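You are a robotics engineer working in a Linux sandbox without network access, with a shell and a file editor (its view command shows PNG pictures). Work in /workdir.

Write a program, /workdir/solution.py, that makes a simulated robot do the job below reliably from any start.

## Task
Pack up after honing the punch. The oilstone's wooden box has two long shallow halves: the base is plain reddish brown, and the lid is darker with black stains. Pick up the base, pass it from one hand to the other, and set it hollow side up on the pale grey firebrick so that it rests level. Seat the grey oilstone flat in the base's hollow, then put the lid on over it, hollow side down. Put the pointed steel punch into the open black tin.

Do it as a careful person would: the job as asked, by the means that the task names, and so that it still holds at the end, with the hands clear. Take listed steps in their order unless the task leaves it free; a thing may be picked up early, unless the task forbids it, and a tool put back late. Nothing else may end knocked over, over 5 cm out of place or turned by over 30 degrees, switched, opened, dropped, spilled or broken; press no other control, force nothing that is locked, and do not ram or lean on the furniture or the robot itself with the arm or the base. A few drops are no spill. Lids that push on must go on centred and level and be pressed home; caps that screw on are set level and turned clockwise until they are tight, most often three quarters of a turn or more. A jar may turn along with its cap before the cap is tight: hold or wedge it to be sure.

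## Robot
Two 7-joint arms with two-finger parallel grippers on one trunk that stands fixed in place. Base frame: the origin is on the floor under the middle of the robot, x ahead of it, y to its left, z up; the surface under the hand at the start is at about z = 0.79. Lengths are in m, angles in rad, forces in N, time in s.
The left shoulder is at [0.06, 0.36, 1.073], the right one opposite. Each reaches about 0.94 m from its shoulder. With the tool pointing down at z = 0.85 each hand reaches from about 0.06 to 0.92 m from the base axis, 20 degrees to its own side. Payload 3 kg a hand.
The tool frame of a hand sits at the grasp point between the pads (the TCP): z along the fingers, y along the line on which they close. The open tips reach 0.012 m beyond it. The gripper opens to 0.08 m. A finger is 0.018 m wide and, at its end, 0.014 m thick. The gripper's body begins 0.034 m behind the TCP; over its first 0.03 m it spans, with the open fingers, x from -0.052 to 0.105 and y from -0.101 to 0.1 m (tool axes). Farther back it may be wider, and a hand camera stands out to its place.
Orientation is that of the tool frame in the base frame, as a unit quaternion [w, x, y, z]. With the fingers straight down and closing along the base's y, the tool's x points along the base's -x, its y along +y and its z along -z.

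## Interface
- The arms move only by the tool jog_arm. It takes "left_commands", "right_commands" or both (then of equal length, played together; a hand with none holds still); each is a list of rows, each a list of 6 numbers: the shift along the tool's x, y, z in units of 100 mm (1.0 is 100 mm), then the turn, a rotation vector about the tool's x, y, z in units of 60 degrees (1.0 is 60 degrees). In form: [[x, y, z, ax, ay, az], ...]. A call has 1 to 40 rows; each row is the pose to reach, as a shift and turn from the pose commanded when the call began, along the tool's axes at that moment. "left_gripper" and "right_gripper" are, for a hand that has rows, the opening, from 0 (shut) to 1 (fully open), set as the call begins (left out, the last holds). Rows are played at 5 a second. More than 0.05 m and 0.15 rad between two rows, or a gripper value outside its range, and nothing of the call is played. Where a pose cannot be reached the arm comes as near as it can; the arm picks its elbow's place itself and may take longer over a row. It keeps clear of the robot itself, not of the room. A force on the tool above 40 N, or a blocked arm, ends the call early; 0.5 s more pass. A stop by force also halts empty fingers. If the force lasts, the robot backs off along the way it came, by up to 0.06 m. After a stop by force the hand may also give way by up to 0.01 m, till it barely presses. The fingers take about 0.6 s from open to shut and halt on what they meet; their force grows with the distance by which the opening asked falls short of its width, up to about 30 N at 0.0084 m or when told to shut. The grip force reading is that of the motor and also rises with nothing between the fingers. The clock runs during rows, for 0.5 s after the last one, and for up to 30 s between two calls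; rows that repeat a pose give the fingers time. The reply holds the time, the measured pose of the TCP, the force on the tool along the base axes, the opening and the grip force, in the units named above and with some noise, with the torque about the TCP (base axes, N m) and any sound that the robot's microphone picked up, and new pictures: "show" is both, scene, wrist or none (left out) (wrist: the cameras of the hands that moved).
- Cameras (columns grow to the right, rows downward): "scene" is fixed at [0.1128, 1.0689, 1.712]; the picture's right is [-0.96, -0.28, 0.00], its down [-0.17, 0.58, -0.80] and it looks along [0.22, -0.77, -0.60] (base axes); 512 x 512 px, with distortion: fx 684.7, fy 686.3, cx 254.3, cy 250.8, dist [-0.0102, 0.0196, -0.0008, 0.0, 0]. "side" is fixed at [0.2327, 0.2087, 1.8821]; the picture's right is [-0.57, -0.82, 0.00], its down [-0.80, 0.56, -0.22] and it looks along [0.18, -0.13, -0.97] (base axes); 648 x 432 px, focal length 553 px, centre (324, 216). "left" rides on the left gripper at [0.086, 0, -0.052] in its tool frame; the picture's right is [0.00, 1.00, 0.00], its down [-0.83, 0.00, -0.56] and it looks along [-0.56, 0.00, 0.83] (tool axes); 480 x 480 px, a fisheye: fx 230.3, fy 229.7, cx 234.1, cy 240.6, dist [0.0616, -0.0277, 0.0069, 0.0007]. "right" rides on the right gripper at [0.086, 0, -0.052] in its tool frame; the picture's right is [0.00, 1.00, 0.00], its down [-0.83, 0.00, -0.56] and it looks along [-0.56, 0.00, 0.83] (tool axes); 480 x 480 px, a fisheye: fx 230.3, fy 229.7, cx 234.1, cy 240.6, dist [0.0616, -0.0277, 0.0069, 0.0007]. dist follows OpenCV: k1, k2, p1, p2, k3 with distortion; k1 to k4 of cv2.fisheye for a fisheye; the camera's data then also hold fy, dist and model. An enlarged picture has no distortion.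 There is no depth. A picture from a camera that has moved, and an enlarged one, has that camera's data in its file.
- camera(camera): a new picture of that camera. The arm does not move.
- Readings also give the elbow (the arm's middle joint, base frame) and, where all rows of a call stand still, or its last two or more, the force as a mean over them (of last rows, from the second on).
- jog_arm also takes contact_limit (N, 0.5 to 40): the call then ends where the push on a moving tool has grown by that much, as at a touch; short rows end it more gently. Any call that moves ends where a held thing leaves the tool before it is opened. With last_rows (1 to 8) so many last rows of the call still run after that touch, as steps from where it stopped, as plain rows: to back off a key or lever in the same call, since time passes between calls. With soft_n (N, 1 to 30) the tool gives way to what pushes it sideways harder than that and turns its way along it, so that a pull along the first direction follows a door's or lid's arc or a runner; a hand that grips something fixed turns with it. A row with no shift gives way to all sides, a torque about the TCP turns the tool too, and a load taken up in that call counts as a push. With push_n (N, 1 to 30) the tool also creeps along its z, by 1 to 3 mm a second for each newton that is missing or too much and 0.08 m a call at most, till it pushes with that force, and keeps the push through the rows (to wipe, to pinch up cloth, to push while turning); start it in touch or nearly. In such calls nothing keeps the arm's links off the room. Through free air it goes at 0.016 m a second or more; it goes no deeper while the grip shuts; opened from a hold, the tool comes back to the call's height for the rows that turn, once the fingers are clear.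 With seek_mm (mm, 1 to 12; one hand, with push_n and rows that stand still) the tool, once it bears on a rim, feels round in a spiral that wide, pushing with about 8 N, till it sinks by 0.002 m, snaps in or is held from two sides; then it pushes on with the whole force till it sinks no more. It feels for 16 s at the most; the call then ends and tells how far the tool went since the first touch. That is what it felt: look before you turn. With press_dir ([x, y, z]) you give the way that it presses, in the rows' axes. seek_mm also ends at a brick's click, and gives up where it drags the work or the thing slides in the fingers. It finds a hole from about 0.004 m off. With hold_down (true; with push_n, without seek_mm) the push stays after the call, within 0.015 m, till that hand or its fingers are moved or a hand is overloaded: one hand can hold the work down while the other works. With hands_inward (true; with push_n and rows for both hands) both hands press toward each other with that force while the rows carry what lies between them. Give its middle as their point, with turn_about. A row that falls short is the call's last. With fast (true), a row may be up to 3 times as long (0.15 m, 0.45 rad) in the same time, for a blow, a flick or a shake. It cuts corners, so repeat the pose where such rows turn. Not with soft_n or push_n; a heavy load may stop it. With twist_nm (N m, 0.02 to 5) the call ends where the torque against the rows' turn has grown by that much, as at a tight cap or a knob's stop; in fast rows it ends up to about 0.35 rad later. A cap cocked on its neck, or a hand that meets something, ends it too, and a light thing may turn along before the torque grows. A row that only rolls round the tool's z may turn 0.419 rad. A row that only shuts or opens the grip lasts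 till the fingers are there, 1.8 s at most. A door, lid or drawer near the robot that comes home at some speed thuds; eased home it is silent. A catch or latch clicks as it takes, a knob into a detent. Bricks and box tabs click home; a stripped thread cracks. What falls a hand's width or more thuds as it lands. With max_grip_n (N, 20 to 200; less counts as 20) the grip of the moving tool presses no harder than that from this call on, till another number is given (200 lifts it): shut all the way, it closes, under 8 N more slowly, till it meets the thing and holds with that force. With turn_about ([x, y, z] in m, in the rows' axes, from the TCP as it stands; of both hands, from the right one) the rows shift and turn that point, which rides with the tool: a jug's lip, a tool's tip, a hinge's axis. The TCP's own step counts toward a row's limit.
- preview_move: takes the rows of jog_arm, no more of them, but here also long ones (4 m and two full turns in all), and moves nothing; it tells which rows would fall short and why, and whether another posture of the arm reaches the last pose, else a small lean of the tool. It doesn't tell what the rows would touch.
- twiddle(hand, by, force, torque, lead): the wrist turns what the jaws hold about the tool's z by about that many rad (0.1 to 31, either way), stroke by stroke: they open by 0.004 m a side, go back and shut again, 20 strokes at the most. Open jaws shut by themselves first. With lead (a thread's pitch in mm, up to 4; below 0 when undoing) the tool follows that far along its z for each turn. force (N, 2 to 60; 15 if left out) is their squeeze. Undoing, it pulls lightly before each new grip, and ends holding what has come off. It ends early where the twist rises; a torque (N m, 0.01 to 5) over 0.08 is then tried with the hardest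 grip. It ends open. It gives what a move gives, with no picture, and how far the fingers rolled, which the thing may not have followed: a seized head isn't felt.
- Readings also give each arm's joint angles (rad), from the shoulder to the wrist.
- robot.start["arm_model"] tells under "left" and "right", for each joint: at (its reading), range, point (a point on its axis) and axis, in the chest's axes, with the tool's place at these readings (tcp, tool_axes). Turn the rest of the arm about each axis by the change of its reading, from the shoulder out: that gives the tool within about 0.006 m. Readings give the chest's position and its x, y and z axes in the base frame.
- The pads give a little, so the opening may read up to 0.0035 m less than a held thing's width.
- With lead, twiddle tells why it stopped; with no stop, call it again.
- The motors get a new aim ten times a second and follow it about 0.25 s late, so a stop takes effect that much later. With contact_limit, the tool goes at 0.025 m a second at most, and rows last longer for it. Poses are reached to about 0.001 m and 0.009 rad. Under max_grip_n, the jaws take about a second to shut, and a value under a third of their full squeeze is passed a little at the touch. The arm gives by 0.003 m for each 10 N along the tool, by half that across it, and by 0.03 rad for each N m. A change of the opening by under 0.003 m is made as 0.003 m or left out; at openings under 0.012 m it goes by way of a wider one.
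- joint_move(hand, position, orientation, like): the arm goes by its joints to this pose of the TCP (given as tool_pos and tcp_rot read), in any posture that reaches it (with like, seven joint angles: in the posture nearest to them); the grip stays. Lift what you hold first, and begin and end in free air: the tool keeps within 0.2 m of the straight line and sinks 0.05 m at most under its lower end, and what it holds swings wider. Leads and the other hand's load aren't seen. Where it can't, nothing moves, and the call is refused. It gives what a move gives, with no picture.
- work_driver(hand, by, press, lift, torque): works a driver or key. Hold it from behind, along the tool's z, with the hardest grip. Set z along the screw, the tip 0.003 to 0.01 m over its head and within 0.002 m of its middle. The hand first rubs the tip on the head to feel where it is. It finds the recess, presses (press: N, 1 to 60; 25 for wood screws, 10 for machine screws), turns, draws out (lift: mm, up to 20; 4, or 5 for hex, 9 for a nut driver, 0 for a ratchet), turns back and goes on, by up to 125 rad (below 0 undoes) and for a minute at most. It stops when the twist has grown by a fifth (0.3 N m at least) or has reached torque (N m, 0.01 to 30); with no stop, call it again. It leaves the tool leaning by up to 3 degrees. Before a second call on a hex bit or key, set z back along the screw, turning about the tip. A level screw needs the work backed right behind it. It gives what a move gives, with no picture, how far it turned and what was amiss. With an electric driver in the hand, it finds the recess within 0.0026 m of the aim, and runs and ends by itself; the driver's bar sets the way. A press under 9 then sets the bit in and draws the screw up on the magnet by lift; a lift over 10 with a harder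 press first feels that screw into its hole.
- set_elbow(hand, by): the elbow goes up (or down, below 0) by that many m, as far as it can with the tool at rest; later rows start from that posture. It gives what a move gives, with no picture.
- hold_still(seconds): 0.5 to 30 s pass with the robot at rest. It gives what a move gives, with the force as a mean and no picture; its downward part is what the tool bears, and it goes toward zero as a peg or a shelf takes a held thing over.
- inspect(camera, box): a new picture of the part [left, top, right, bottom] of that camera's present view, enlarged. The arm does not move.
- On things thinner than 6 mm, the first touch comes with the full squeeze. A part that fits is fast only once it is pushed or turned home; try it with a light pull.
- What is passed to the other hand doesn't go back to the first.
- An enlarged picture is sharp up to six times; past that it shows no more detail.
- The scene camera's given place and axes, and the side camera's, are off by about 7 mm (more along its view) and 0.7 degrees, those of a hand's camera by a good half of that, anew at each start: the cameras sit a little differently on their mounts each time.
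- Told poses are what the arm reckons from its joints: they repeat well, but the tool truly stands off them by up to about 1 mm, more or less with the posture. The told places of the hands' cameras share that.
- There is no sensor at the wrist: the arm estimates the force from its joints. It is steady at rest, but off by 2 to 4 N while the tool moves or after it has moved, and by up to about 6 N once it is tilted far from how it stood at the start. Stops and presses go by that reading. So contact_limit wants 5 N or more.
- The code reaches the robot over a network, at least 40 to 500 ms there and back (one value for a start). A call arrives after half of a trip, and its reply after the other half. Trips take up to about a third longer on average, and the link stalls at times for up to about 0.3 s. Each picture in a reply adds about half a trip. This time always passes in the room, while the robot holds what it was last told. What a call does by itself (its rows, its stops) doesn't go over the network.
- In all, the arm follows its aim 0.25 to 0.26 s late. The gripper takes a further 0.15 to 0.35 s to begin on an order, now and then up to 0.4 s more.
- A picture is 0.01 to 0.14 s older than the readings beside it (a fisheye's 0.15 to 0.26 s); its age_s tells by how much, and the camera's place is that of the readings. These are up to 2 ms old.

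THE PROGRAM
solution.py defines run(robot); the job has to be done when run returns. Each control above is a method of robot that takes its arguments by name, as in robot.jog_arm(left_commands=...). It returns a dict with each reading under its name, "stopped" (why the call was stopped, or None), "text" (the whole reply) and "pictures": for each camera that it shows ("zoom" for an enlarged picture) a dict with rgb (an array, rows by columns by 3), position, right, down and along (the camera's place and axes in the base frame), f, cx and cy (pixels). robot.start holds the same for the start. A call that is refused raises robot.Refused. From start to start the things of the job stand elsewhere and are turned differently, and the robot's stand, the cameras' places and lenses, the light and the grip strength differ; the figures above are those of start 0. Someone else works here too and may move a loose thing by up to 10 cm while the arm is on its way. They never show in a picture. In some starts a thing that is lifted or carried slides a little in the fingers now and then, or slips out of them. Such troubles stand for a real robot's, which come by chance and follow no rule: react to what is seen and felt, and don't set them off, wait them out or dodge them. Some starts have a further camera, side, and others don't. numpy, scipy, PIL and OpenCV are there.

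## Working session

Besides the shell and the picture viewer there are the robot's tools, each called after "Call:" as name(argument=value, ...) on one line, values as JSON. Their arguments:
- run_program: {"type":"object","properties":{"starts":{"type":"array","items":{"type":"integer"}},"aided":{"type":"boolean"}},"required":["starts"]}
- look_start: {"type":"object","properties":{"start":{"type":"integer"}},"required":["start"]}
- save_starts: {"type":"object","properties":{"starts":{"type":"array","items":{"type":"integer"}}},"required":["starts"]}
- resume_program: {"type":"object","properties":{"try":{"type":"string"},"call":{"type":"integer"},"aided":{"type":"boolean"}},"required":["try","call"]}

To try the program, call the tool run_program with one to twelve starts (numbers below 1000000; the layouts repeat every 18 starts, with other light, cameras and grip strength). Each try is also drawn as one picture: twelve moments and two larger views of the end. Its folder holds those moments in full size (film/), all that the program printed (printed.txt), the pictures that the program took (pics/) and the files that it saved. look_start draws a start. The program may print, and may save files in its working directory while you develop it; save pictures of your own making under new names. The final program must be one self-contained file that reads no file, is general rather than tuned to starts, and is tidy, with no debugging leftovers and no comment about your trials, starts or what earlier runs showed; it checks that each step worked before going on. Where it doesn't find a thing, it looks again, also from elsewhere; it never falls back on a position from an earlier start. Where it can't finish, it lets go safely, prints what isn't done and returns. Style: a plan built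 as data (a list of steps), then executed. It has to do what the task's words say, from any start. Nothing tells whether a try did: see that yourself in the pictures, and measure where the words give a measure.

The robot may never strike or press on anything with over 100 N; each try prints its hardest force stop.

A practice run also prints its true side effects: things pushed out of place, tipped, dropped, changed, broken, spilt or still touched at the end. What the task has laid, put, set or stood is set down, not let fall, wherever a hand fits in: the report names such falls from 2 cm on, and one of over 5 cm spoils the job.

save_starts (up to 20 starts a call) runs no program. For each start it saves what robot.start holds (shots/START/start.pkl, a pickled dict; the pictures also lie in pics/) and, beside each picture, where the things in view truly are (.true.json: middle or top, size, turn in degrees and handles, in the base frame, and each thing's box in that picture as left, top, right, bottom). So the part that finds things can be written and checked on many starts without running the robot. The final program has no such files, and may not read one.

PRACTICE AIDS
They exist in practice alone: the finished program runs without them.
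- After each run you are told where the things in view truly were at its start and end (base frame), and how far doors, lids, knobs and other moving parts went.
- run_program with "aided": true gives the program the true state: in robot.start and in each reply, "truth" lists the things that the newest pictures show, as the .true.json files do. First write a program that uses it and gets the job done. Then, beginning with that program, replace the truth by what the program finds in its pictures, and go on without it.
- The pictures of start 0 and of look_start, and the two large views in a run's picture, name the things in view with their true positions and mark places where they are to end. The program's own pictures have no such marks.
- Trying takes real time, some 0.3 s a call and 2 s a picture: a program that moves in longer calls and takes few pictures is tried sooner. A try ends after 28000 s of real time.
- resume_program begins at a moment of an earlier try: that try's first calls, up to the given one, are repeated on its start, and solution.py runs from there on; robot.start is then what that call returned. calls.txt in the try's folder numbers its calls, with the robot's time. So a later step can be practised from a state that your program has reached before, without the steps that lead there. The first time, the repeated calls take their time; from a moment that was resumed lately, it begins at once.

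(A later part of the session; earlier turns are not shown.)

```bash
cd /workdir && cat > /tmp/a.py <<'E'
import pickle,json,glob
for s in range(18):
    d=pickle.load(open(f'shots/{s}/start.pkl','rb'))
    T={}
    for f in glob.glob(f'shots/{s}/pics/*.true.json'):
        for t in json.load(open(f))['things']:
            T[(t['name'],'top' in t)]=t
    print('==',s,d['left_tool_pos'],d['right_tool_pos'],d['left_tcp_rot'],d['chest position'],list(d['pictures']), d['pictures']['scene']['position'], d['pictures'].get('side',{}).get('position'))
    for k in sorted(T):
        t=T[k]; print('   ',{a:b for a,b in t.items() if a!='box'})
E
python3 /tmp/a.py
```

```text
== 0 [0.5031, 0.438, 1.2569] [0.613, -0.0356, 1.1733] [0.001, -0.001, 1.0, 0.0] [-0.0001, 0.0, 1.0731] ['scene', 'right', 'left', 'side'] [0.1128 1.0689 1.712 ] [0.2327 0.2087 1.8821]
    {'name': 'oilstone', 'centre': [0.543, 0.023, 0.799], 'size': [0.182, 0.045, 0.018], 'yaw': -109.0, 'tilt': 0, 'foot_top_z': [0.79, 0.808]}
    {'name': 'oilstone box', 'centre': [0.391, 0.23, 0.801], 'size': [0.203, 0.066, 0.016], 'yaw': 1.0, 'tilt': 175, 'foot_top_z': [0.79, 0.812]}
    {'name': 'oilstone box', 'top': [0.391, 0.23, 0.802], 'size': [0.187, 0.05], 'yaw': 1.0}
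    {'name': 'oilstone box lid', 'centre': [0.447, -0.198, 0.799], 'size': [0.203, 0.066, 0.018], 'yaw': 5.0, 'tilt': 0, 'foot_top_z': [0.79, 0.807]}
    {'name': 'old firebrick', 'centre': [0.371, 0.067, 0.822], 'size': [0.23, 0.11, 0.064], 'yaw': -102.0, 'tilt': 0, 'foot_top_z': [0.79, 0.854]}
    {'name': 'old tin', 'centre': [0.667, 0.141, 0.834], 'size': [0.084, 0.084, 0.088], 'yaw': 139.0, 'tilt': 0, 'foot_top_z': [0.79, 0.878]}
    {'name': 'slim centre punch', 'centre': [0.562, 0.357, 0.799], 'size': [0.11, 0.018, 0.018], 'yaw': 11.0, 'tilt': 0, 'foot_top_z': [0.79, 0.808]}
    {'name': 'spool of binding wire', 'centre': [0.392, 0.29, 0.861], 'size': [0.068, 0.068, 0.142], 'yaw': -90.0, 'tilt': 0, 'foot_top_z': [0.79, 0.932]}
== 1 [0.4371, 0.3154, 1.1846] [0.4808, -0.0653, 1.2109] [0.0, 0.0, 1.0, 0.0] [-0.0001, -0.0001, 1.073] ['scene', 'right', 'left', 'side'] [ 0.6583 -0.6621  1.4905] [ 0.6284 -0.1177  1.8747]
    {'name': 'oilstone', 'centre': [0.806, -0.019, 0.799], 'size': [0.182, 0.045, 0.018], 'yaw': -81.0, 'tilt': 0, 'foot_top_z': [0.79, 0.808]}
    {'name': 'oilstone box', 'centre': [0.508, 0.258, 0.801], 'size': [0.203, 0.066, 0.016], 'yaw': 54.0, 'tilt': 175, 'foot_top_z': [0.79, 0.812]}
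    {'name': 'oilstone box', 'top': [0.508, 0.258, 0.802], 'size': [0.187, 0.05], 'yaw': 54.0}
    {'name': 'oilstone box lid', 'centre': [0.486, -0.175, 0.799], 'size': [0.203, 0.066, 0.018], 'yaw': -157.0, 'tilt': 0, 'foot_top_z': [0.79, 0.807]}
    {'name': 'old firebrick', 'centre': [0.574, -0.009, 0.822], 'size': [0.23, 0.11, 0.064], 'yaw': 14.0, 'tilt': 0, 'foot_top_z': [0.79, 0.854]}
    {'name': 'old tin', 'centre': [0.599, 0.215, 0.834], 'size': [0.084, 0.084, 0.088], 'yaw': -158.0, 'tilt': 0, 'foot_top_z': [0.79, 0.878]}
    {'name': 'slim centre punch', 'centre': [0.742, 0.207, 0.799], 'size': [0.11, 0.018, 0.018], 'yaw': -96.0, 'tilt': 0, 'foot_top_z': [0.79, 0.808]}
    {'name': 'spool of binding wire', 'centre': [0.492, 0.34, 0.861], 'size': [0.068, 0.068, 0.142], 'yaw': -90.0, 'tilt': 0, 'foot_top_z': [0.79, 0.932]}
== 2 [0.5132, 0.2943, 1.2674] [0.5702, -0.1607, 1.2021] [-0.001, 0.0, 1.0, 0.001] [-0.0001, 0.0001, 1.0729] ['scene', 'right', 'left', 'side'] [0.3197 0.7004 1.6165] [0.6381 0.0971 1.9891]
    {'name': 'oilstone', 'centre': [0.652, -0.054, 0.799], 'size': [0.182, 0.045, 0.018], 'yaw': -99.0, 'tilt': 0, 'foot_top_z': [0.79, 0.808]}
    {'name': 'oilstone box', 'centre': [0.429, 0.144, 0.823], 'size': [0.203, 0.066, 0.016], 'yaw': 8.0, 'tilt': 90, 'foot_top_z': [0.79, 0.856]}
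    {'name': 'oilstone box', 'top': [0.429, 0.146, 0.823], 'size': [0.187, 0.05], 'yaw': 8.0}
    {'name': 'oilstone box lid', 'centre': [0.723, -0.357, 0.799], 'size': [0.203, 0.066, 0.018], 'yaw': -9.0, 'tilt': 0, 'foot_top_z': [0.79, 0.807]}
    {'name': 'old firebrick', 'centre': [0.452, 0.011, 0.822], 'size': [0.23, 0.11, 0.064], 'yaw': 57.0, 'tilt': 0, 'foot_top_z': [0.79, 0.854]}
    {'name': 'old tin', 'centre': [0.705, 0.238, 0.834], 'size': [0.084, 0.084, 0.088], 'yaw': 171.0, 'tilt': 0, 'foot_top_z': [0.79, 0.878]}
    {'name': 'slim centre punch', 'centre': [0.582, 0.228, 0.799], 'size': [0.11, 0.018, 0.018], 'yaw': -98.0, 'tilt': 0, 'foot_top_z': [0.79, 0.808]}
    {'name': 'spool of binding wire', 'centre': [0.443, 0.19, 0.861], 'size': [0.068, 0.068, 0.142], 'yaw': -90.0, 'tilt': 0, 'foot_top_z': [0.79, 0.932]}
== 3 [0.4632, 0.2398, 1.1831] [0.4727, -0.1089, 1.235] [0.001, 0.002, 1.0, 0.001] [-0.0002, -0.0, 1.0728] ['scene', 'right', 'left', 'side'] [ 0.2692 -0.7623  1.621 ] [ 0.6547 -0.0172  1.9659]
    {'name': 'oilstone', 'centre': [0.789, -0.204, 0.799], 'size': [0.182, 0.045, 0.018], 'yaw': -110.0, 'tilt': 0, 'foot_top_z': [0.79, 0.808]}
    {'name': 'oilstone box', 'centre': [0.441, 0.18, 0.801], 'size': [0.203, 0.066, 0.016], 'yaw': 1.0, 'tilt': 175, 'foot_top_z': [0.79, 0.812]}
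    {'name': 'oilstone box', 'top': [0.441, 0.18, 0.802], 'size': [0.187, 0.05], 'yaw': 1.0}
    {'name': 'oilstone box lid', 'centre': [0.587, -0.229, 0.799], 'size': [0.203, 0.066, 0.018], 'yaw': -98.0, 'tilt': 0, 'foot_top_z': [0.79, 0.807]}
    {'name': 'old firebrick', 'centre': [0.356, -0.013, 0.822], 'size': [0.23, 0.11, 0.064], 'yaw': 90.0, 'tilt': 0, 'foot_top_z': [0.79, 0.854]}
    {'name': 'old tin', 'centre': [0.538, 0.049, 0.834], 'size': [0.084, 0.084, 0.088], 'yaw': -153.0, 'tilt': 0, 'foot_top_z': [0.79, 0.878]}
    {'name': 'slim centre punch', 'centre': [0.694, 0.157, 0.799], 'size': [0.11, 0.018, 0.018], 'yaw': 171.0, 'tilt': 0, 'foot_top_z': [0.79, 0.808]}
    {'name': 'spool of binding wire', 'centre': [0.442, 0.24, 0.861], 'size': [0.068, 0.068, 0.142], 'yaw': -90.0, 'tilt': 0, 'foot_top_z': [0.79, 0.932]}
== 4 [0.5769, 0.252, 1.2588] [0.6764, -0.1521, 1.1697] [0.0, -0.002, 1.0, -0.003] [0.0001, -0.0, 1.073] ['scene', 'right', 'left', 'side'] [ 0.4601 -0.8165  1.582 ] [0.137  0.0821 1.9019]
    {'name': 'oilstone', 'centre': [0.719, -0.17, 0.799], 'size': [0.182, 0.045, 0.018], 'yaw': 1.0, 'tilt': 0, 'foot_top_z': [0.79, 0.808]}
    {'name': 'oilstone box', 'centre': [0.386, 0.174, 0.808], 'size': [0.203, 0.066, 0.016], 'yaw': 7.0, 'tilt': 162, 'foot_top_z': [0.79, 0.826]}
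    {'name': 'oilstone box', 'top': [0.386, 0.175, 0.809], 'size': [0.187, 0.05], 'yaw': 7.0}
    {'name': 'oilstone box lid', 'centre': [0.623, -0.331, 0.799], 'size': [0.203, 0.066, 0.018], 'yaw': -157.0, 'tilt': 0, 'foot_top_z': [0.79, 0.807]}
    {'name': 'old firebrick', 'centre': [0.375, -0.103, 0.822], 'size': [0.23, 0.11, 0.064], 'yaw': 153.0, 'tilt': 0, 'foot_top_z': [0.79, 0.854]}
    {'name': 'old tin', 'centre': [0.648, 0.232, 0.834], 'size': [0.084, 0.084, 0.088], 'yaw': 65.0, 'tilt': 0, 'foot_top_z': [0.79, 0.878]}
    {'name': 'slim centre punch', 'centre': [0.446, 0.155, 0.799], 'size': [0.11, 0.018, 0.018], 'yaw': 169.0, 'tilt': 0, 'foot_top_z': [0.79, 0.808]}
    {'name': 'spool of binding wire', 'centre': [0.393, 0.24, 0.861], 'size': [0.068, 0.068, 0.142], 'yaw': -90.0, 'tilt': 0, 'foot_top_z': [0.79, 0.932]}
== 5 [0.572, 0.3762, 1.1911] [0.5411, -0.095, 1.261] [-0.001, 0.001, 1.0, 0.0] [0.0001, 0.0001, 1.0731] ['scene', 'right', 'left', 'side'] [ 0.3585 -0.6338  1.6163] [0.8311 0.2832 1.8646]
    {'name': 'oilstone', 'centre': [0.723, -0.048, 0.799], 'size': [0.182, 0.045, 0.018], 'yaw': 175.0, 'tilt': 0, 'foot_top_z': [0.79, 0.808]}
    {'name': 'oilstone box', 'centre': [0.491, 0.23, 0.801], 'size': [0.203, 0.066, 0.016], 'yaw': 1.0, 'tilt': 175, 'foot_top_z': [0.79, 0.812]}
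    {'name': 'oilstone box', 'top': [0.491, 0.23, 0.802], 'size': [0.187, 0.05], 'yaw': 1.0}
    {'name': 'oilstone box lid', 'centre': [0.696, -0.216, 0.799], 'size': [0.203, 0.066, 0.018], 'yaw': -73.0, 'tilt': 0, 'foot_top_z': [0.79, 0.807]}
    {'name': 'old firebrick', 'centre': [0.573, 0.119, 0.822], 'size': [0.23, 0.11, 0.064], 'yaw': 16.0, 'tilt': 0, 'foot_top_z': [0.79, 0.854]}
    {'name': 'old tin', 'centre': [0.843, 0.302, 0.834], 'size': [0.084, 0.084, 0.088], 'yaw': -88.0, 'tilt': 0, 'foot_top_z': [0.79, 0.878]}
    {'name': 'slim centre punch', 'centre': [0.842, 0.036, 0.799], 'size': [0.11, 0.018, 0.018], 'yaw': -165.0, 'tilt': 0, 'foot_top_z': [0.79, 0.808]}
    {'name': 'spool of binding wire', 'centre': [0.492, 0.29, 0.861], 'size': [0.068, 0.068, 0.142], 'yaw': -90.0, 'tilt': 0, 'foot_top_z': [0.79, 0.932]}
== 6 [0.4081, 0.3544, 1.1885] [0.4846, -0.025, 1.272] [0.002, -0.001, 1.0, 0.0] [0.0, 0.0001, 1.0731] ['scene', 'right', 'left', 'side'] [ 0.3955 -0.7354  1.5445] [ 0.7666 -0.0592  1.9282]
    {'name': 'oilstone', 'centre': [0.706, 0.036, 0.799], 'size': [0.182, 0.045, 0.018], 'yaw': 25.0, 'tilt': 0, 'foot_top_z': [0.79, 0.808]}
    {'name': 'oilstone box', 'centre': [0.491, 0.28, 0.801], 'size': [0.203, 0.066, 0.016], 'yaw': 1.0, 'tilt': 175, 'foot_top_z': [0.79, 0.812]}
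    {'name': 'oilstone box', 'top': [0.491, 0.28, 0.802], 'size': [0.187, 0.05], 'yaw': 1.0}
    {'name': 'oilstone box lid', 'centre': [0.693, -0.209, 0.799], 'size': [0.203, 0.066, 0.018], 'yaw': 63.0, 'tilt': 0, 'foot_top_z': [0.79, 0.807]}
    {'name': 'old firebrick', 'centre': [0.502, 0.003, 0.822], 'size': [0.23, 0.11, 0.064], 'yaw': -77.0, 'tilt': 0, 'foot_top_z': [0.79, 0.854]}
    {'name': 'old tin', 'centre': [0.73, 0.176, 0.834], 'size': [0.084, 0.084, 0.088], 'yaw': -17.0, 'tilt': 0, 'foot_top_z': [0.79, 0.878]}
    {'name': 'slim centre punch', 'centre': [0.689, 0.339, 0.799], 'size': [0.11, 0.018, 0.018], 'yaw': 150.0, 'tilt': 0, 'foot_top_z': [0.79, 0.808]}
    {'name': 'spool of binding wire', 'centre': [0.493, 0.34, 0.861], 'size': [0.068, 0.068, 0.142], 'yaw': -90.0, 'tilt': 0, 'foot_top_z': [0.79, 0.932]}
== 7 [0.4622, 0.4573, 1.2253] [0.5406, 0.0456, 1.2028] [0.0, 0.0, 1.0, 0.0] [-0.0001, 0.0, 1.0729] ['scene', 'right', 'left', 'side'] [0.011  0.6889 1.6062] [0.0665 0.0785 1.8768]
    {'name': 'oilstone', 'centre': [0.651, 0.109, 0.799], 'size': [0.182, 0.045, 0.018], 'yaw': -90.0, 'tilt': 0, 'foot_top_z': [0.79, 0.808]}
    {'name': 'oilstone box', 'centre': [0.341, 0.28, 0.801], 'size': [0.203, 0.066, 0.016], 'yaw': 1.0, 'tilt': 175, 'foot_top_z': [0.79, 0.812]}
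    {'name': 'oilstone box', 'top': [0.341, 0.28, 0.802], 'size': [0.187, 0.05], 'yaw': 1.0}
    {'name': 'oilstone box lid', 'centre': [0.415, -0.184, 0.799], 'size': [0.203, 0.066, 0.018], 'yaw': 21.0, 'tilt': 0, 'foot_top_z': [0.79, 0.807]}
    {'name': 'old firebrick', 'centre': [0.306, 0.111, 0.822], 'size': [0.23, 0.11, 0.064], 'yaw': 96.0, 'tilt': 0, 'foot_top_z': [0.79, 0.854]}
    {'name': 'old tin', 'centre': [0.449, 0.099, 0.834], 'size': [0.084, 0.084, 0.088], 'yaw': -17.0, 'tilt': 0, 'foot_top_z': [0.79, 0.878]}
    {'name': 'slim centre punch', 'centre': [0.446, 0.361, 0.799], 'size': [0.11, 0.018, 0.018], 'yaw': 134.0, 'tilt': 0, 'foot_top_z': [0.79, 0.808]}
    {'name': 'spool of binding wire', 'centre': [0.343, 0.34, 0.861], 'size': [0.068, 0.068, 0.142], 'yaw': -90.0, 'tilt': 0, 'foot_top_z': [0.79, 0.932]}
== 8 [0.4833, 0.2447, 1.1735] [0.593, -0.2717, 1.225] [0.0, 0.0, 1.0, 0.0] [0.0001, -0.0001, 1.0729] ['scene', 'right', 'left', 'side'] [0.7269 0.7146 1.5552] [ 0.4393 -0.0065  1.953 ]
    {'name': 'oilstone', 'centre': [0.864, -0.206, 0.799], 'size': [0.182, 0.045, 0.018], 'yaw': 155.0, 'tilt': 0, 'foot_top_z': [0.79, 0.808]}
    {'name': 'oilstone box', 'centre': [0.541, 0.18, 0.801], 'size': [0.203, 0.066, 0.016], 'yaw': 1.0, 'tilt': 175, 'foot_top_z': [0.79, 0.812]}
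    {'name': 'oilstone box', 'top': [0.541, 0.18, 0.802], 'size': [0.187, 0.05], 'yaw': 1.0}
    {'name': 'oilstone box lid', 'centre': [0.57, -0.306, 0.799], 'size': [0.203, 0.066, 0.018], 'yaw': 178.0, 'tilt': 0, 'foot_top_z': [0.79, 0.807]}
    {'name': 'old firebrick', 'centre': [0.481, -0.05, 0.822], 'size': [0.23, 0.11, 0.064], 'yaw': 89.0, 'tilt': 0, 'foot_top_z': [0.79, 0.854]}
    {'name': 'old tin', 'centre': [0.808, 0.206, 0.834], 'size': [0.084, 0.084, 0.088], 'yaw': 79.0, 'tilt': 0, 'foot_top_z': [0.79, 0.878]}
    {'name': 'slim centre punch', 'centre': [0.746, 0.067, 0.799], 'size': [0.11, 0.018, 0.018], 'yaw': -54.0, 'tilt': 0, 'foot_top_z': [0.79, 0.808]}
    {'name': 'spool of binding wire', 'centre': [0.542, 0.24, 0.861], 'size': [0.068, 0.068, 0.142], 'yaw': -90.0, 'tilt': 0, 'foot_top_z': [0.79, 0.932]}
== 9 [0.5419, 0.4051, 1.2706] [0.5469, -0.048, 1.1886] [0.0, 0.0, 1.0, 0.0] [-0.0, 0.0001, 1.073] ['scene', 'right', 'left', 'side'] [0.0791 0.6981 1.6214] [0.5514 0.1632 1.9642]
    {'name': 'oilstone', 'centre': [0.742, -0.121, 0.799], 'size': [0.182, 0.045, 0.018], 'yaw': -82.0, 'tilt': 0, 'foot_top_z': [0.79, 0.808]}
    {'name': 'oilstone box', 'centre': [0.449, 0.231, 0.805], 'size': [0.203, 0.066, 0.016], 'yaw': 11.0, 'tilt': 176, 'foot_top_z': [0.79, 0.82]}
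    {'name': 'oilstone box', 'top': [0.449, 0.231, 0.807], 'size': [0.187, 0.05], 'yaw': 11.0}
    {'name': 'oilstone box lid', 'centre': [0.587, -0.117, 0.799], 'size': [0.203, 0.066, 0.018], 'yaw': -134.0, 'tilt': 0, 'foot_top_z': [0.79, 0.807]}
    {'name': 'old firebrick', 'centre': [0.431, 0.132, 0.822], 'size': [0.23, 0.11, 0.064], 'yaw': -172.0, 'tilt': 0, 'foot_top_z': [0.79, 0.854]}
    {'name': 'old tin', 'centre': [0.691, 0.085, 0.834], 'size': [0.084, 0.084, 0.088], 'yaw': -155.0, 'tilt': 0, 'foot_top_z': [0.79, 0.878]}
    {'name': 'slim centre punch', 'centre': [0.597, 0.248, 0.799], 'size': [0.11, 0.018, 0.018], 'yaw': -18.0, 'tilt': 0, 'foot_top_z': [0.79, 0.808]}
    {'name': 'spool of binding wire', 'centre': [0.443, 0.29, 0.861], 'size': [0.068, 0.068, 0.142], 'yaw': -90.0, 'tilt': 0, 'foot_top_z': [0.79, 0.932]}
== 10 [0.4872, 0.2416, 1.1911] [0.5187, -0.2151, 1.201] [-0.001, 0.0, 1.0, 0.0] [0.0001, -0.0, 1.0729] ['scene', 'right', 'left', 'side'] [ 0.3211 -1.5367  1.9468] [0.707  0.0614 1.9509]
    {'name': 'oilstone', 'centre': [0.525, -0.064, 0.799], 'size': [0.182, 0.045, 0.018], 'yaw': -10.0, 'tilt': 0, 'foot_top_z': [0.79, 0.808]}
    {'name': 'oilstone box', 'centre': [0.391, 0.13, 0.801], 'size': [0.203, 0.066, 0.016], 'yaw': 1.0, 'tilt': 175, 'foot_top_z': [0.79, 0.812]}
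    {'name': 'oilstone box', 'top': [0.391, 0.13, 0.802], 'size': [0.187, 0.05], 'yaw': 1.0}
    {'name': 'oilstone box lid', 'centre': [0.642, -0.36, 0.799], 'size': [0.203, 0.066, 0.018], 'yaw': 53.0, 'tilt': 0, 'foot_top_z': [0.79, 0.807]}
    {'name': 'old firebrick', 'centre': [0.362, -0.255, 0.822], 'size': [0.23, 0.11, 0.064], 'yaw': 54.0, 'tilt': 0, 'foot_top_z': [0.79, 0.854]}
    {'name': 'old tin', 'centre': [0.717, 0.087, 0.834], 'size': [0.084, 0.084, 0.088], 'yaw': 42.0, 'tilt': 0, 'foot_top_z': [0.79, 0.878]}
    {'name': 'slim centre punch', 'centre': [0.704, 0.22, 0.799], 'size': [0.11, 0.018, 0.018], 'yaw': -53.0, 'tilt': 0, 'foot_top_z': [0.79, 0.808]}
    {'name': 'spool of binding wire', 'centre': [0.393, 0.19, 0.861], 'size': [0.068, 0.068, 0.142], 'yaw': -90.0, 'tilt': 0, 'foot_top_z': [0.79, 0.932]}
== 11 [0.4771, 0.3944, 1.171] [0.4817, -0.065, 1.1669] [0.0, 0.0, 1.0, 0.0] [0.0001, 0.0001, 1.0728] ['scene', 'right', 'left', 'side'] [0.6859 0.7112 1.6063] [0.5454 0.1852 1.9328]
    {'name': 'oilstone', 'centre': [0.635, -0.245, 0.799], 'size': [0.182, 0.045, 0.018], 'yaw': 88.0, 'tilt': 0, 'foot_top_z': [0.79, 0.808]}
    {'name': 'oilstone box', 'centre': [0.441, 0.28, 0.801], 'size': [0.203, 0.066, 0.016], 'yaw': 1.0, 'tilt': 175, 'foot_top_z': [0.79, 0.812]}
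    {'name': 'oilstone box', 'top': [0.441, 0.28, 0.802], 'size': [0.187, 0.05], 'yaw': 1.0}
    {'name': 'oilstone box lid', 'centre': [0.612, 0.005, 0.799], 'size': [0.203, 0.066, 0.018], 'yaw': -54.0, 'tilt': 0, 'foot_top_z': [0.79, 0.807]}
    {'name': 'old firebrick', 'centre': [0.395, 0.084, 0.822], 'size': [0.23, 0.11, 0.064], 'yaw': -3.0, 'tilt': 0, 'foot_top_z': [0.79, 0.854]}
    {'name': 'old tin', 'centre': [0.769, 0.192, 0.834], 'size': [0.084, 0.084, 0.088], 'yaw': -46.0, 'tilt': 0, 'foot_top_z': [0.79, 0.878]}
    {'name': 'slim centre punch', 'centre': [0.714, 0.333, 0.799], 'size': [0.11, 0.018, 0.018], 'yaw': -123.0, 'tilt': 0, 'foot_top_z': [0.79, 0.808]}
    {'name': 'spool of binding wire', 'centre': [0.442, 0.34, 0.861], 'size': [0.068, 0.068, 0.142], 'yaw': -90.0, 'tilt': 0, 'foot_top_z': [0.79, 0.932]}
== 12 [0.5759, 0.361, 1.1983] [0.6679, -0.1549, 1.1666] [0.0, 0.0, 1.0, 0.0] [-0.0001, 0.0, 1.073] ['scene', 'right', 'left', 'side'] [ 0.4317 -0.6712  1.6996] [0.4077 0.217  1.9437]
    {'name': 'oilstone', 'centre': [0.691, -0.011, 0.799], 'size': [0.182, 0.045, 0.018], 'yaw': 75.0, 'tilt': 0, 'foot_top_z': [0.79, 0.808]}
    {'name': 'oilstone box', 'centre': [0.466, 0.15, 0.798], 'size': [0.203, 0.066, 0.016], 'yaw': 56.0, 'tilt': 180, 'foot_top_z': [0.79, 0.806]}
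    {'name': 'oilstone box', 'top': [0.466, 0.15, 0.8], 'size': [0.187, 0.05], 'yaw': 56.0}
    {'name': 'oilstone box lid', 'centre': [0.681, -0.274, 0.799], 'size': [0.203, 0.066, 0.018], 'yaw': 108.0, 'tilt': 0, 'foot_top_z': [0.79, 0.807]}
    {'name': 'old firebrick', 'centre': [0.472, -0.142, 0.822], 'size': [0.23, 0.11, 0.064], 'yaw': -77.0, 'tilt': 0, 'foot_top_z': [0.79, 0.854]}
    {'name': 'old tin', 'centre': [0.547, 0.131, 0.834], 'size': [0.084, 0.084, 0.088], 'yaw': 60.0, 'tilt': 0, 'foot_top_z': [0.79, 0.878]}
    {'name': 'slim centre punch', 'centre': [0.78, 0.194, 0.799], 'size': [0.11, 0.018, 0.018], 'yaw': -150.0, 'tilt': 0, 'foot_top_z': [0.79, 0.808]}
    {'name': 'spool of binding wire', 'centre': [0.443, 0.24, 0.861], 'size': [0.068, 0.068, 0.142], 'yaw': -90.0, 'tilt': 0, 'foot_top_z': [0.79, 0.932]}
== 13 [0.6207, 0.2949, 1.2611] [0.4664, -0.1328, 1.2546] [-0.001, 0.0, 1.0, 0.0] [-0.0001, -0.0002, 1.0729] ['scene', 'right', 'left', 'side'] [ 0.8357 -0.6314  1.6171] [0.6301 0.0451 1.9348]
    {'name': 'oilstone', 'centre': [0.764, 0.036, 0.799], 'size': [0.182, 0.045, 0.018], 'yaw': -130.0, 'tilt': 0, 'foot_top_z': [0.79, 0.808]}
    {'name': 'oilstone box', 'centre': [0.432, 0.053, 0.823], 'size': [0.203, 0.066, 0.016], 'yaw': 44.0, 'tilt': 90, 'foot_top_z': [0.79, 0.856]}
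    {'name': 'oilstone box', 'top': [0.43, 0.054, 0.823], 'size': [0.187, 0.05], 'yaw': 44.0}
    {'name': 'oilstone box lid', 'centre': [0.809, -0.132, 0.799], 'size': [0.203, 0.066, 0.018], 'yaw': -1.0, 'tilt': 0, 'foot_top_z': [0.79, 0.807]}
    {'name': 'old firebrick', 'centre': [0.509, -0.082, 0.822], 'size': [0.23, 0.11, 0.064], 'yaw': -86.0, 'tilt': 0, 'foot_top_z': [0.79, 0.854]}
    {'name': 'old tin', 'centre': [0.524, 0.228, 0.834], 'size': [0.084, 0.084, 0.088], 'yaw': -159.0, 'tilt': 0, 'foot_top_z': [0.79, 0.878]}
    {'name': 'slim centre punch', 'centre': [0.755, 0.222, 0.799], 'size': [0.11, 0.018, 0.018], 'yaw': 119.0, 'tilt': 0, 'foot_top_z': [0.79, 0.808]}
== 14 [0.3958, 0.3581, 1.2212] [0.4805, -0.0643, 1.212] [0.0, 0.0, 1.0, 0.0] [-0.0, -0.0001, 1.0731] ['scene', 'right', 'left', 'side'] [0.5054 0.8681 1.6267] [0.4794 0.0824 1.9918]
    {'name': 'oilstone', 'centre': [0.781, -0.17, 0.799], 'size': [0.182, 0.045, 0.018], 'yaw': -85.0, 'tilt': 0, 'foot_top_z': [0.79, 0.808]}
    {'name': 'oilstone box', 'centre': [0.491, 0.33, 0.801], 'size': [0.203, 0.066, 0.016], 'yaw': 1.0, 'tilt': 175, 'foot_top_z': [0.79, 0.812]}
    {'name': 'oilstone box', 'top': [0.491, 0.33, 0.802], 'size': [0.187, 0.05], 'yaw': 1.0}
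    {'name': 'oilstone box lid', 'centre': [0.62, -0.142, 0.799], 'size': [0.203, 0.066, 0.018], 'yaw': 145.0, 'tilt': 0, 'foot_top_z': [0.79, 0.807]}
    {'name': 'old firebrick', 'centre': [0.484, 0.084, 0.822], 'size': [0.23, 0.11, 0.064], 'yaw': -178.0, 'tilt': 0, 'foot_top_z': [0.79, 0.854]}
    {'name': 'old tin', 'centre': [0.807, 0.435, 0.834], 'size': [0.084, 0.084, 0.088], 'yaw': -138.0, 'tilt': 0, 'foot_top_z': [0.79, 0.878]}
    {'name': 'slim centre punch', 'centre': [0.651, 0.231, 0.799], 'size': [0.11, 0.018, 0.018], 'yaw': -31.0, 'tilt': 0, 'foot_top_z': [0.79, 0.808]}
    {'name': 'spool of binding wire', 'centre': [0.492, 0.39, 0.861], 'size': [0.068, 0.068, 0.142], 'yaw': -90.0, 'tilt': 0, 'foot_top_z': [0.79, 0.932]}
== 15 [0.511, 0.284, 1.2513] [0.473, -0.1076, 1.2272] [-0.001, 0.0, 1.0, 0.0] [-0.0, -0.0001, 1.0731] ['scene', 'right', 'left', 'side'] [ 0.7732 -0.6775  1.6839] [ 0.6307 -0.1681  1.9599]
    {'name': 'oilstone', 'centre': [0.843, -0.145, 0.799], 'size': [0.182, 0.045, 0.018], 'yaw': 127.0, 'tilt': 0, 'foot_top_z': [0.79, 0.808]}
    {'name': 'oilstone box', 'centre': [0.536, 0.169, 0.801], 'size': [0.203, 0.066, 0.016], 'yaw': 30.0, 'tilt': 175, 'foot_top_z': [0.79, 0.812]}
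    {'name': 'oilstone box', 'top': [0.536, 0.169, 0.802], 'size': [0.187, 0.05], 'yaw': 30.0}
    {'name': 'oilstone box lid', 'centre': [0.501, -0.29, 0.799], 'size': [0.203, 0.066, 0.018], 'yaw': -8.0, 'tilt': 0, 'foot_top_z': [0.79, 0.807]}
    {'name': 'old firebrick', 'centre': [0.607, 0.027, 0.822], 'size': [0.23, 0.11, 0.064], 'yaw': -131.0, 'tilt': 0, 'foot_top_z': [0.79, 0.854]}
    {'name': 'old tin', 'centre': [0.867, 0.016, 0.834], 'size': [0.084, 0.084, 0.088], 'yaw': -172.0, 'tilt': 0, 'foot_top_z': [0.79, 0.878]}
    {'name': 'slim centre punch', 'centre': [0.868, 0.275, 0.799], 'size': [0.11, 0.018, 0.018], 'yaw': 179.0, 'tilt': 0, 'foot_top_z': [0.79, 0.808]}
    {'name': 'spool of binding wire', 'centre': [0.543, 0.24, 0.861], 'size': [0.068, 0.068, 0.142], 'yaw': -90.0, 'tilt': 0, 'foot_top_z': [0.79, 0.932]}
== 16 [0.5496, 0.2732, 1.2143] [0.5578, -0.2246, 1.2344] [0.0, 0.001, 1.0, 0.0] [0.0002, 0.0, 1.0732] ['scene', 'right', 'left', 'side'] [ 0.0654 -0.749   1.5031] [0.7817 0.15   1.9552]
    {'name': 'oilstone', 'centre': [0.825, -0.321, 0.799], 'size': [0.182, 0.045, 0.018], 'yaw': 44.0, 'tilt': 0, 'foot_top_z': [0.79, 0.808]}
    {'name': 'oilstone box', 'centre': [0.491, 0.13, 0.801], 'size': [0.203, 0.066, 0.016], 'yaw': 1.0, 'tilt': 175, 'foot_top_z': [0.79, 0.812]}
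    {'name': 'oilstone box', 'top': [0.491, 0.13, 0.802], 'size': [0.187, 0.05], 'yaw': 1.0}
    {'name': 'oilstone box lid', 'centre': [0.508, -0.313, 0.799], 'size': [0.203, 0.066, 0.018], 'yaw': -99.0, 'tilt': 0, 'foot_top_z': [0.79, 0.807]}
    {'name': 'old firebrick', 'centre': [0.506, -0.071, 0.822], 'size': [0.23, 0.11, 0.064], 'yaw': 130.0, 'tilt': 0, 'foot_top_z': [0.79, 0.854]}
    {'name': 'old tin', 'centre': [0.739, -0.023, 0.834], 'size': [0.084, 0.084, 0.088], 'yaw': -88.0, 'tilt': 0, 'foot_top_z': [0.79, 0.878]}
    {'name': 'slim centre punch', 'centre': [0.729, 0.188, 0.799], 'size': [0.11, 0.018, 0.018], 'yaw': 129.0, 'tilt': 0, 'foot_top_z': [0.79, 0.808]}
    {'name': 'spool of binding wire', 'centre': [0.493, 0.19, 0.861], 'size': [0.068, 0.068, 0.142], 'yaw': -90.0, 'tilt': 0, 'foot_top_z': [0.79, 0.932]}
== 17 [0.6353, 0.1472, 1.1722] [0.5014, -0.2924, 1.2241] [0.0, 0.0, 1.0, 0.0] [-0.0, -0.0, 1.073] ['scene', 'right', 'left', 'side'] [0.3402 0.6765 1.5091] [ 0.6023 -0.0831  1.9709]
    {'name': 'oilstone', 'centre': [0.677, -0.387, 0.799], 'size': [0.182, 0.045, 0.018], 'yaw': -77.0, 'tilt': 0, 'foot_top_z': [0.79, 0.808]}
    {'name': 'oilstone box', 'centre': [0.391, 0.13, 0.801], 'size': [0.203, 0.066, 0.016], 'yaw': 1.0, 'tilt': 175, 'foot_top_z': [0.79, 0.812]}
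    {'name': 'oilstone box', 'top': [0.391, 0.13, 0.802], 'size': [0.187, 0.05], 'yaw': 1.0}
    {'name': 'oilstone box lid', 'centre': [0.536, -0.238, 0.799], 'size': [0.203, 0.066, 0.018], 'yaw': -1.0, 'tilt': 0, 'foot_top_z': [0.79, 0.807]}
    {'name': 'old firebrick', 'centre': [0.336, -0.145, 0.822], 'size': [0.23, 0.11, 0.064], 'yaw': 98.0, 'tilt': 0, 'foot_top_z': [0.79, 0.854]}
    {'name': 'old tin', 'centre': [0.539, -0.063, 0.834], 'size': [0.084, 0.084, 0.088], 'yaw': 62.0, 'tilt': 0, 'foot_top_z': [0.79, 0.878]}
    {'name': 'slim centre punch', 'centre': [0.589, 0.085, 0.799], 'size': [0.11, 0.018, 0.018], 'yaw': 115.0, 'tilt': 0, 'foot_top_z': [0.79, 0.808]}
    {'name': 'spool of binding wire', 'centre': [0.392, 0.19, 0.861], 'size': [0.068, 0.068, 0.142], 'yaw': -90.0, 'tilt': 0, 'foot_top_z': [0.79, 0.932]}
```

```bash
cd /workdir && mkdir -p v && cat > /tmp/a.py <<'E'
import pickle,json,glob,cv2,numpy as np
for g in range(3):
    ims=[]
    for s in range(g*6,g*6+6):
        d=pickle.load(open(f'shots/{s}/start.pkl','rb'))
        im=d['pictures']['side']['rgb'][:,:,::-1].copy()
        cv2.putText(im,str(s),(10,30),0,1,(0,255,255),2)
        ims.append(im)
    cv2.imwrite(f'v/side{g}.png',np.vstack([np.hstack(ims[i:i+2]) for i in (0,2,4)]))
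E
python3 /tmp/a.py
```

```text
(no output)
```

View /workdir/v/side0.png

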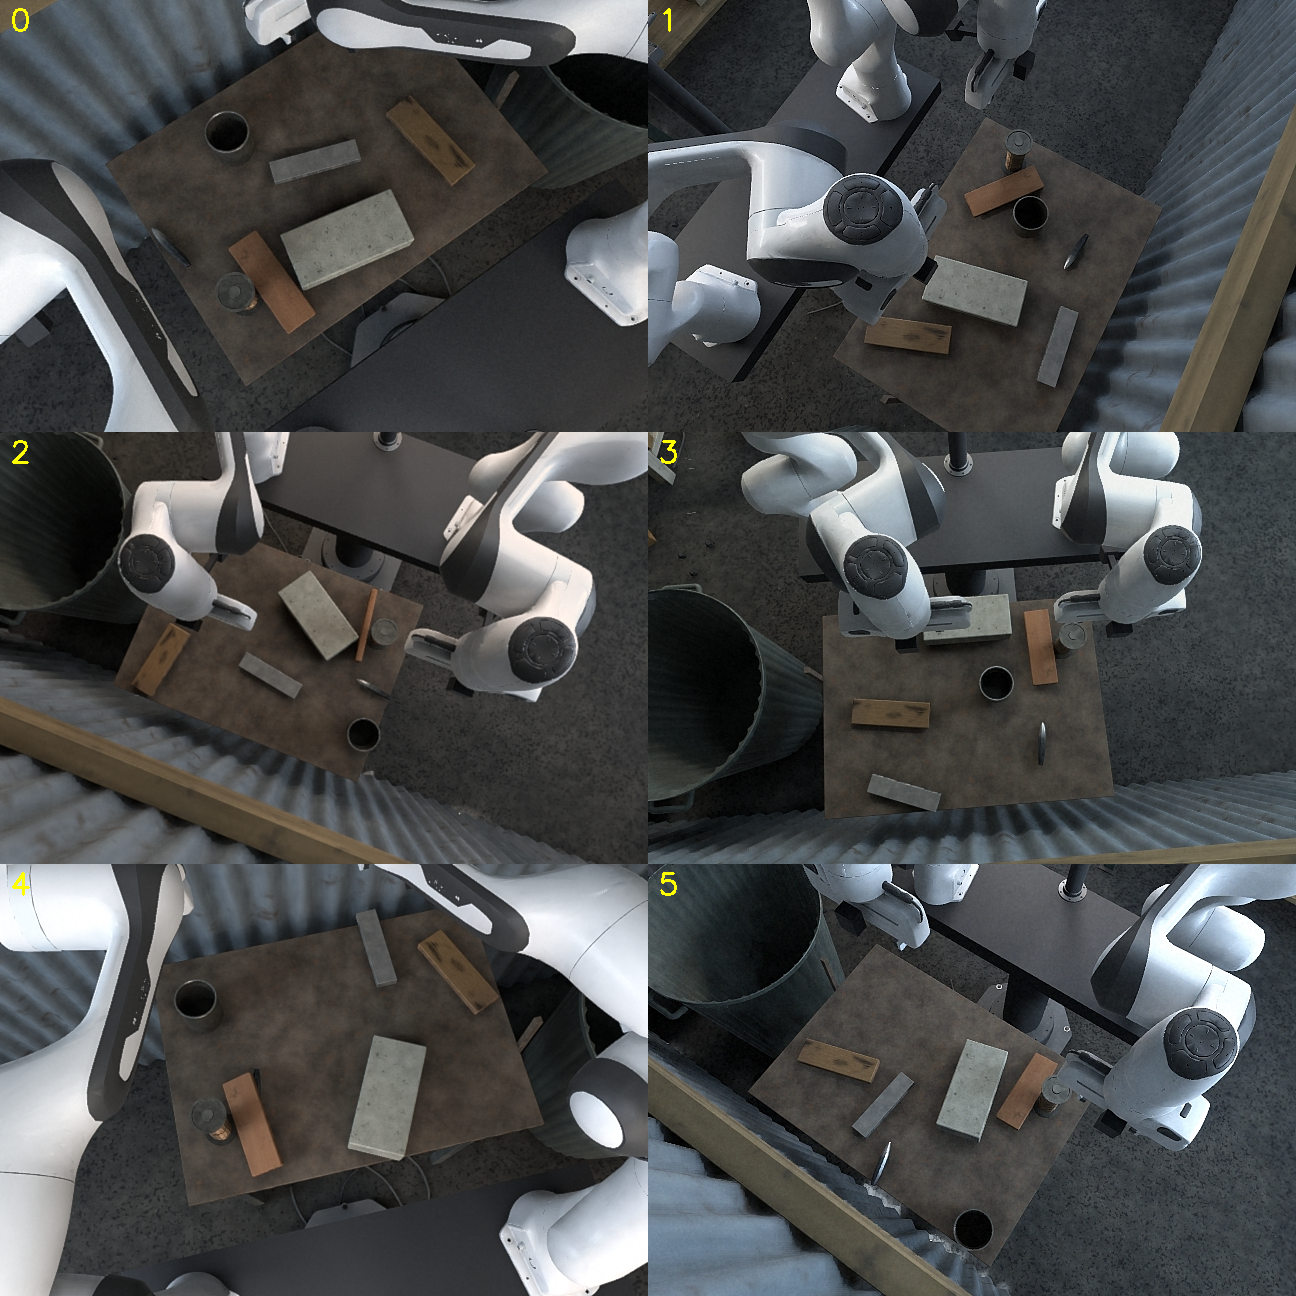

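View /workdir/v/side1.png

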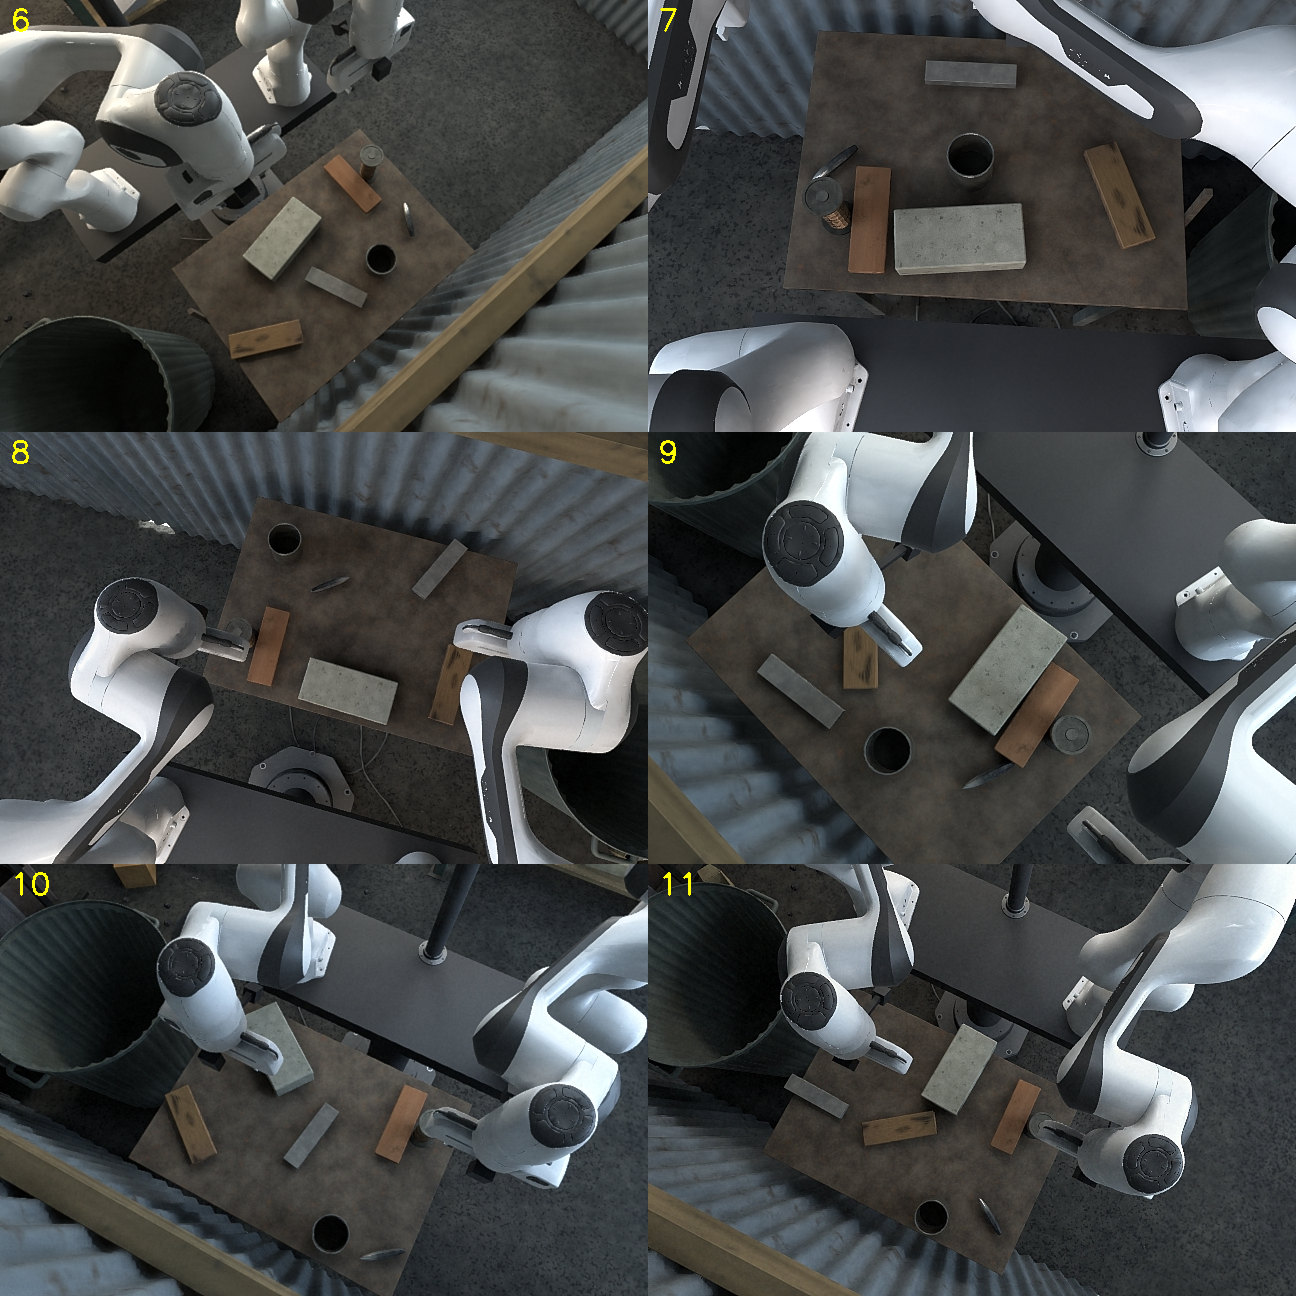

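View /workdir/v/side2.png

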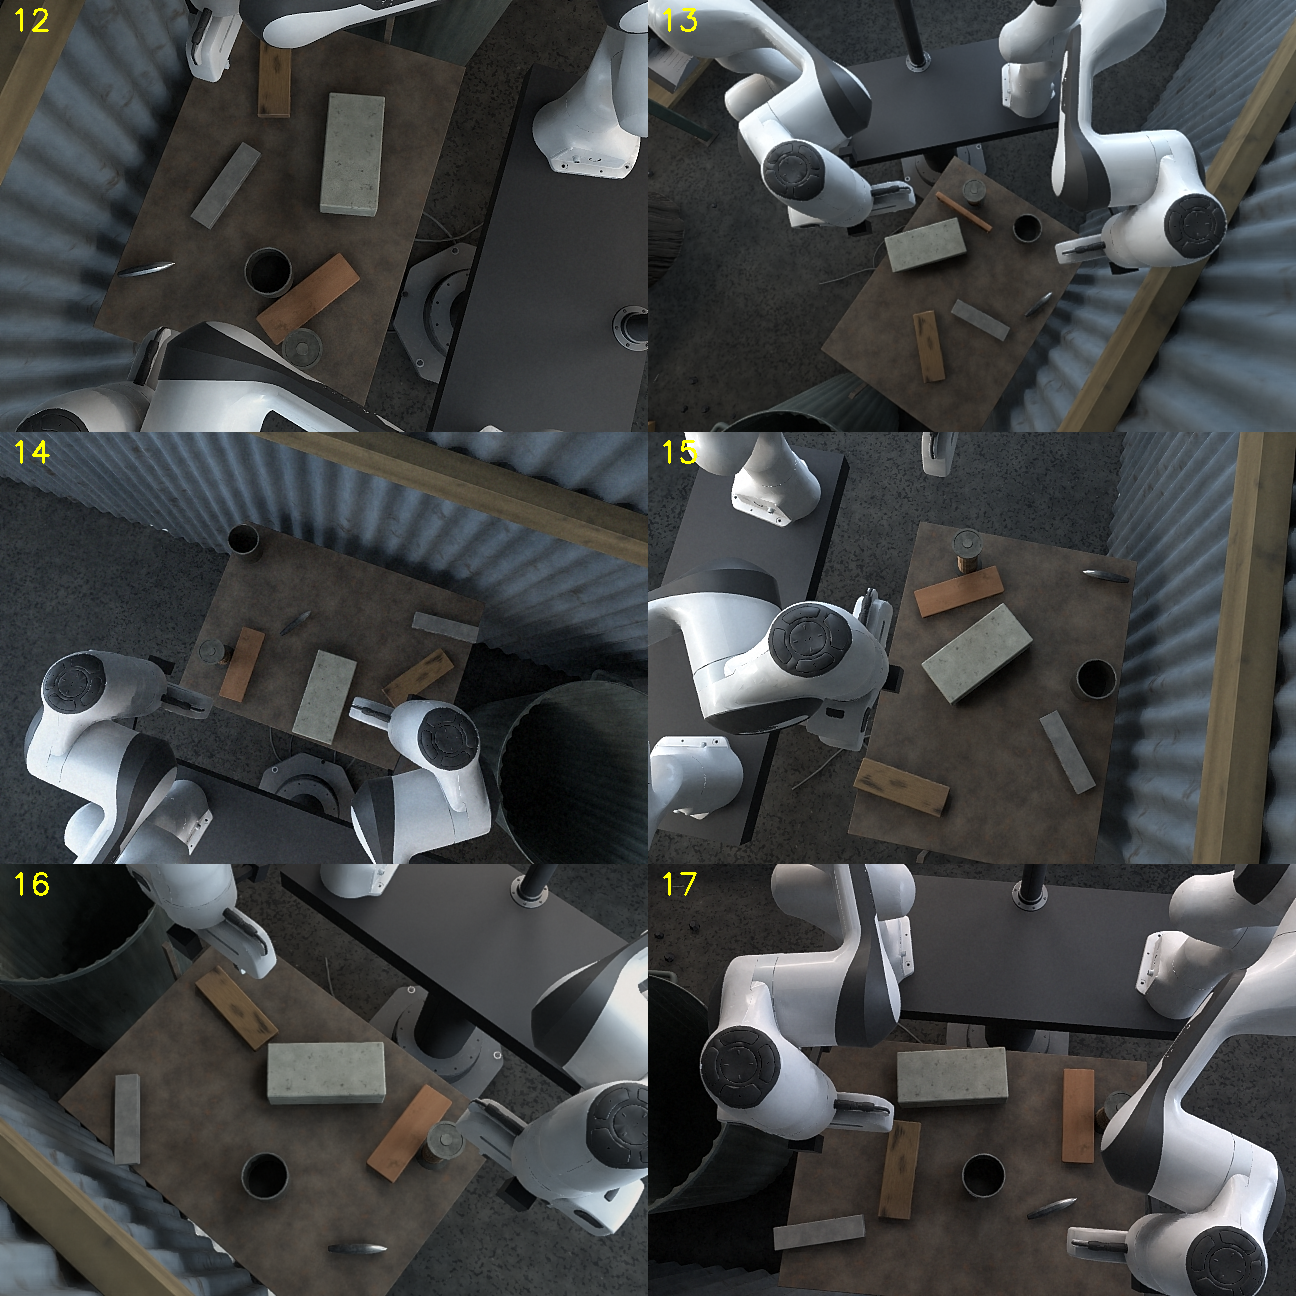

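```bash
cd /workdir && cat > solution.py <<'E'
import numpy as np, pickle, os, sys, time
from scipy.spatial.transform import Rotation as Rot
def q2R(q): return Rot.from_quat([q[1],q[2],q[3],q[0]]).as_matrix()
def run(robot):
    print(os.getcwd(), os.listdir('.'), sys.path, os.cpu_count())
    print([a for a in dir(robot) if not a.startswith('_')])
    st={'r':robot.start}
    def go(h,p,R,**kw):
        r=st['r']; p0=np.array(r[h+'_tool_pos']); R0=q2R(r[h+'_tcp_rot'])
        d=R0.T@(np.array(p)-p0); w=Rot.from_matrix(R0.T@R).as_rotvec()
        n=int(max(np.linalg.norm(d)/0.04,np.linalg.norm(w)/0.12))+1
        rows=[list(np.r_[d*10*k/n,w*k/n/(np.pi/3)]) for k in range(1,n+1)]
        t=time.time()
        pv=robot.preview_move(**{h+'_commands':rows})
        print('PREVIEW',time.time()-t,pv)
        r=robot.jog_arm(**{h+'_commands':rows},**kw); st['r']=r
        print(time.time()-t,r['text'], list(r))
        return r
    D=np.diag([-1.,1,-1])
    def Rz(a): return Rot.from_euler('z',a,degrees=True).as_matrix()
    def Ry(a): return Rot.from_euler('y',a,degrees=True).as_matrix()
    def Rx(a): return Rot.from_euler('x',a,degrees=True).as_matrix()
    go('right',[0.5,-0.15,1.05],Ry(20)@D,show='wrist')
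    go('left',[0.5,0.2,1.05],Ry(20)@D,show='wrist')
    r=robot.inspect(camera='left',box=[120,120,360,360])
    print(r['text'],list(r),{k:v if k!='rgb' else v.shape for k,v in r['pictures']['zoom'].items()})
    r=robot.inspect(camera='right',box=[120,160,400,360])
    print({k:v if k!='rgb' else v.shape for k,v in r['pictures']['zoom'].items()})
    r=robot.camera(camera='right'); print(r['text'],list(r))
    r=robot.inspect(camera='right',box=[80,280,400,420])
    go('left',[0.5,0.2,1.05],D)
    go('right',[0.5,-0.15,1.0],Rz(90)@Ry(-56)@D,show='wrist')
    r=robot.inspect(camera='right',box=[140,100,340,300])
    go('left',[0.5,0.2,1.05],Rz(-90)@D)
    r=robot.inspect(camera='right',box=[140,100,340,300])
    r=robot.camera(camera='right')
E
```

```text
(no output)
```

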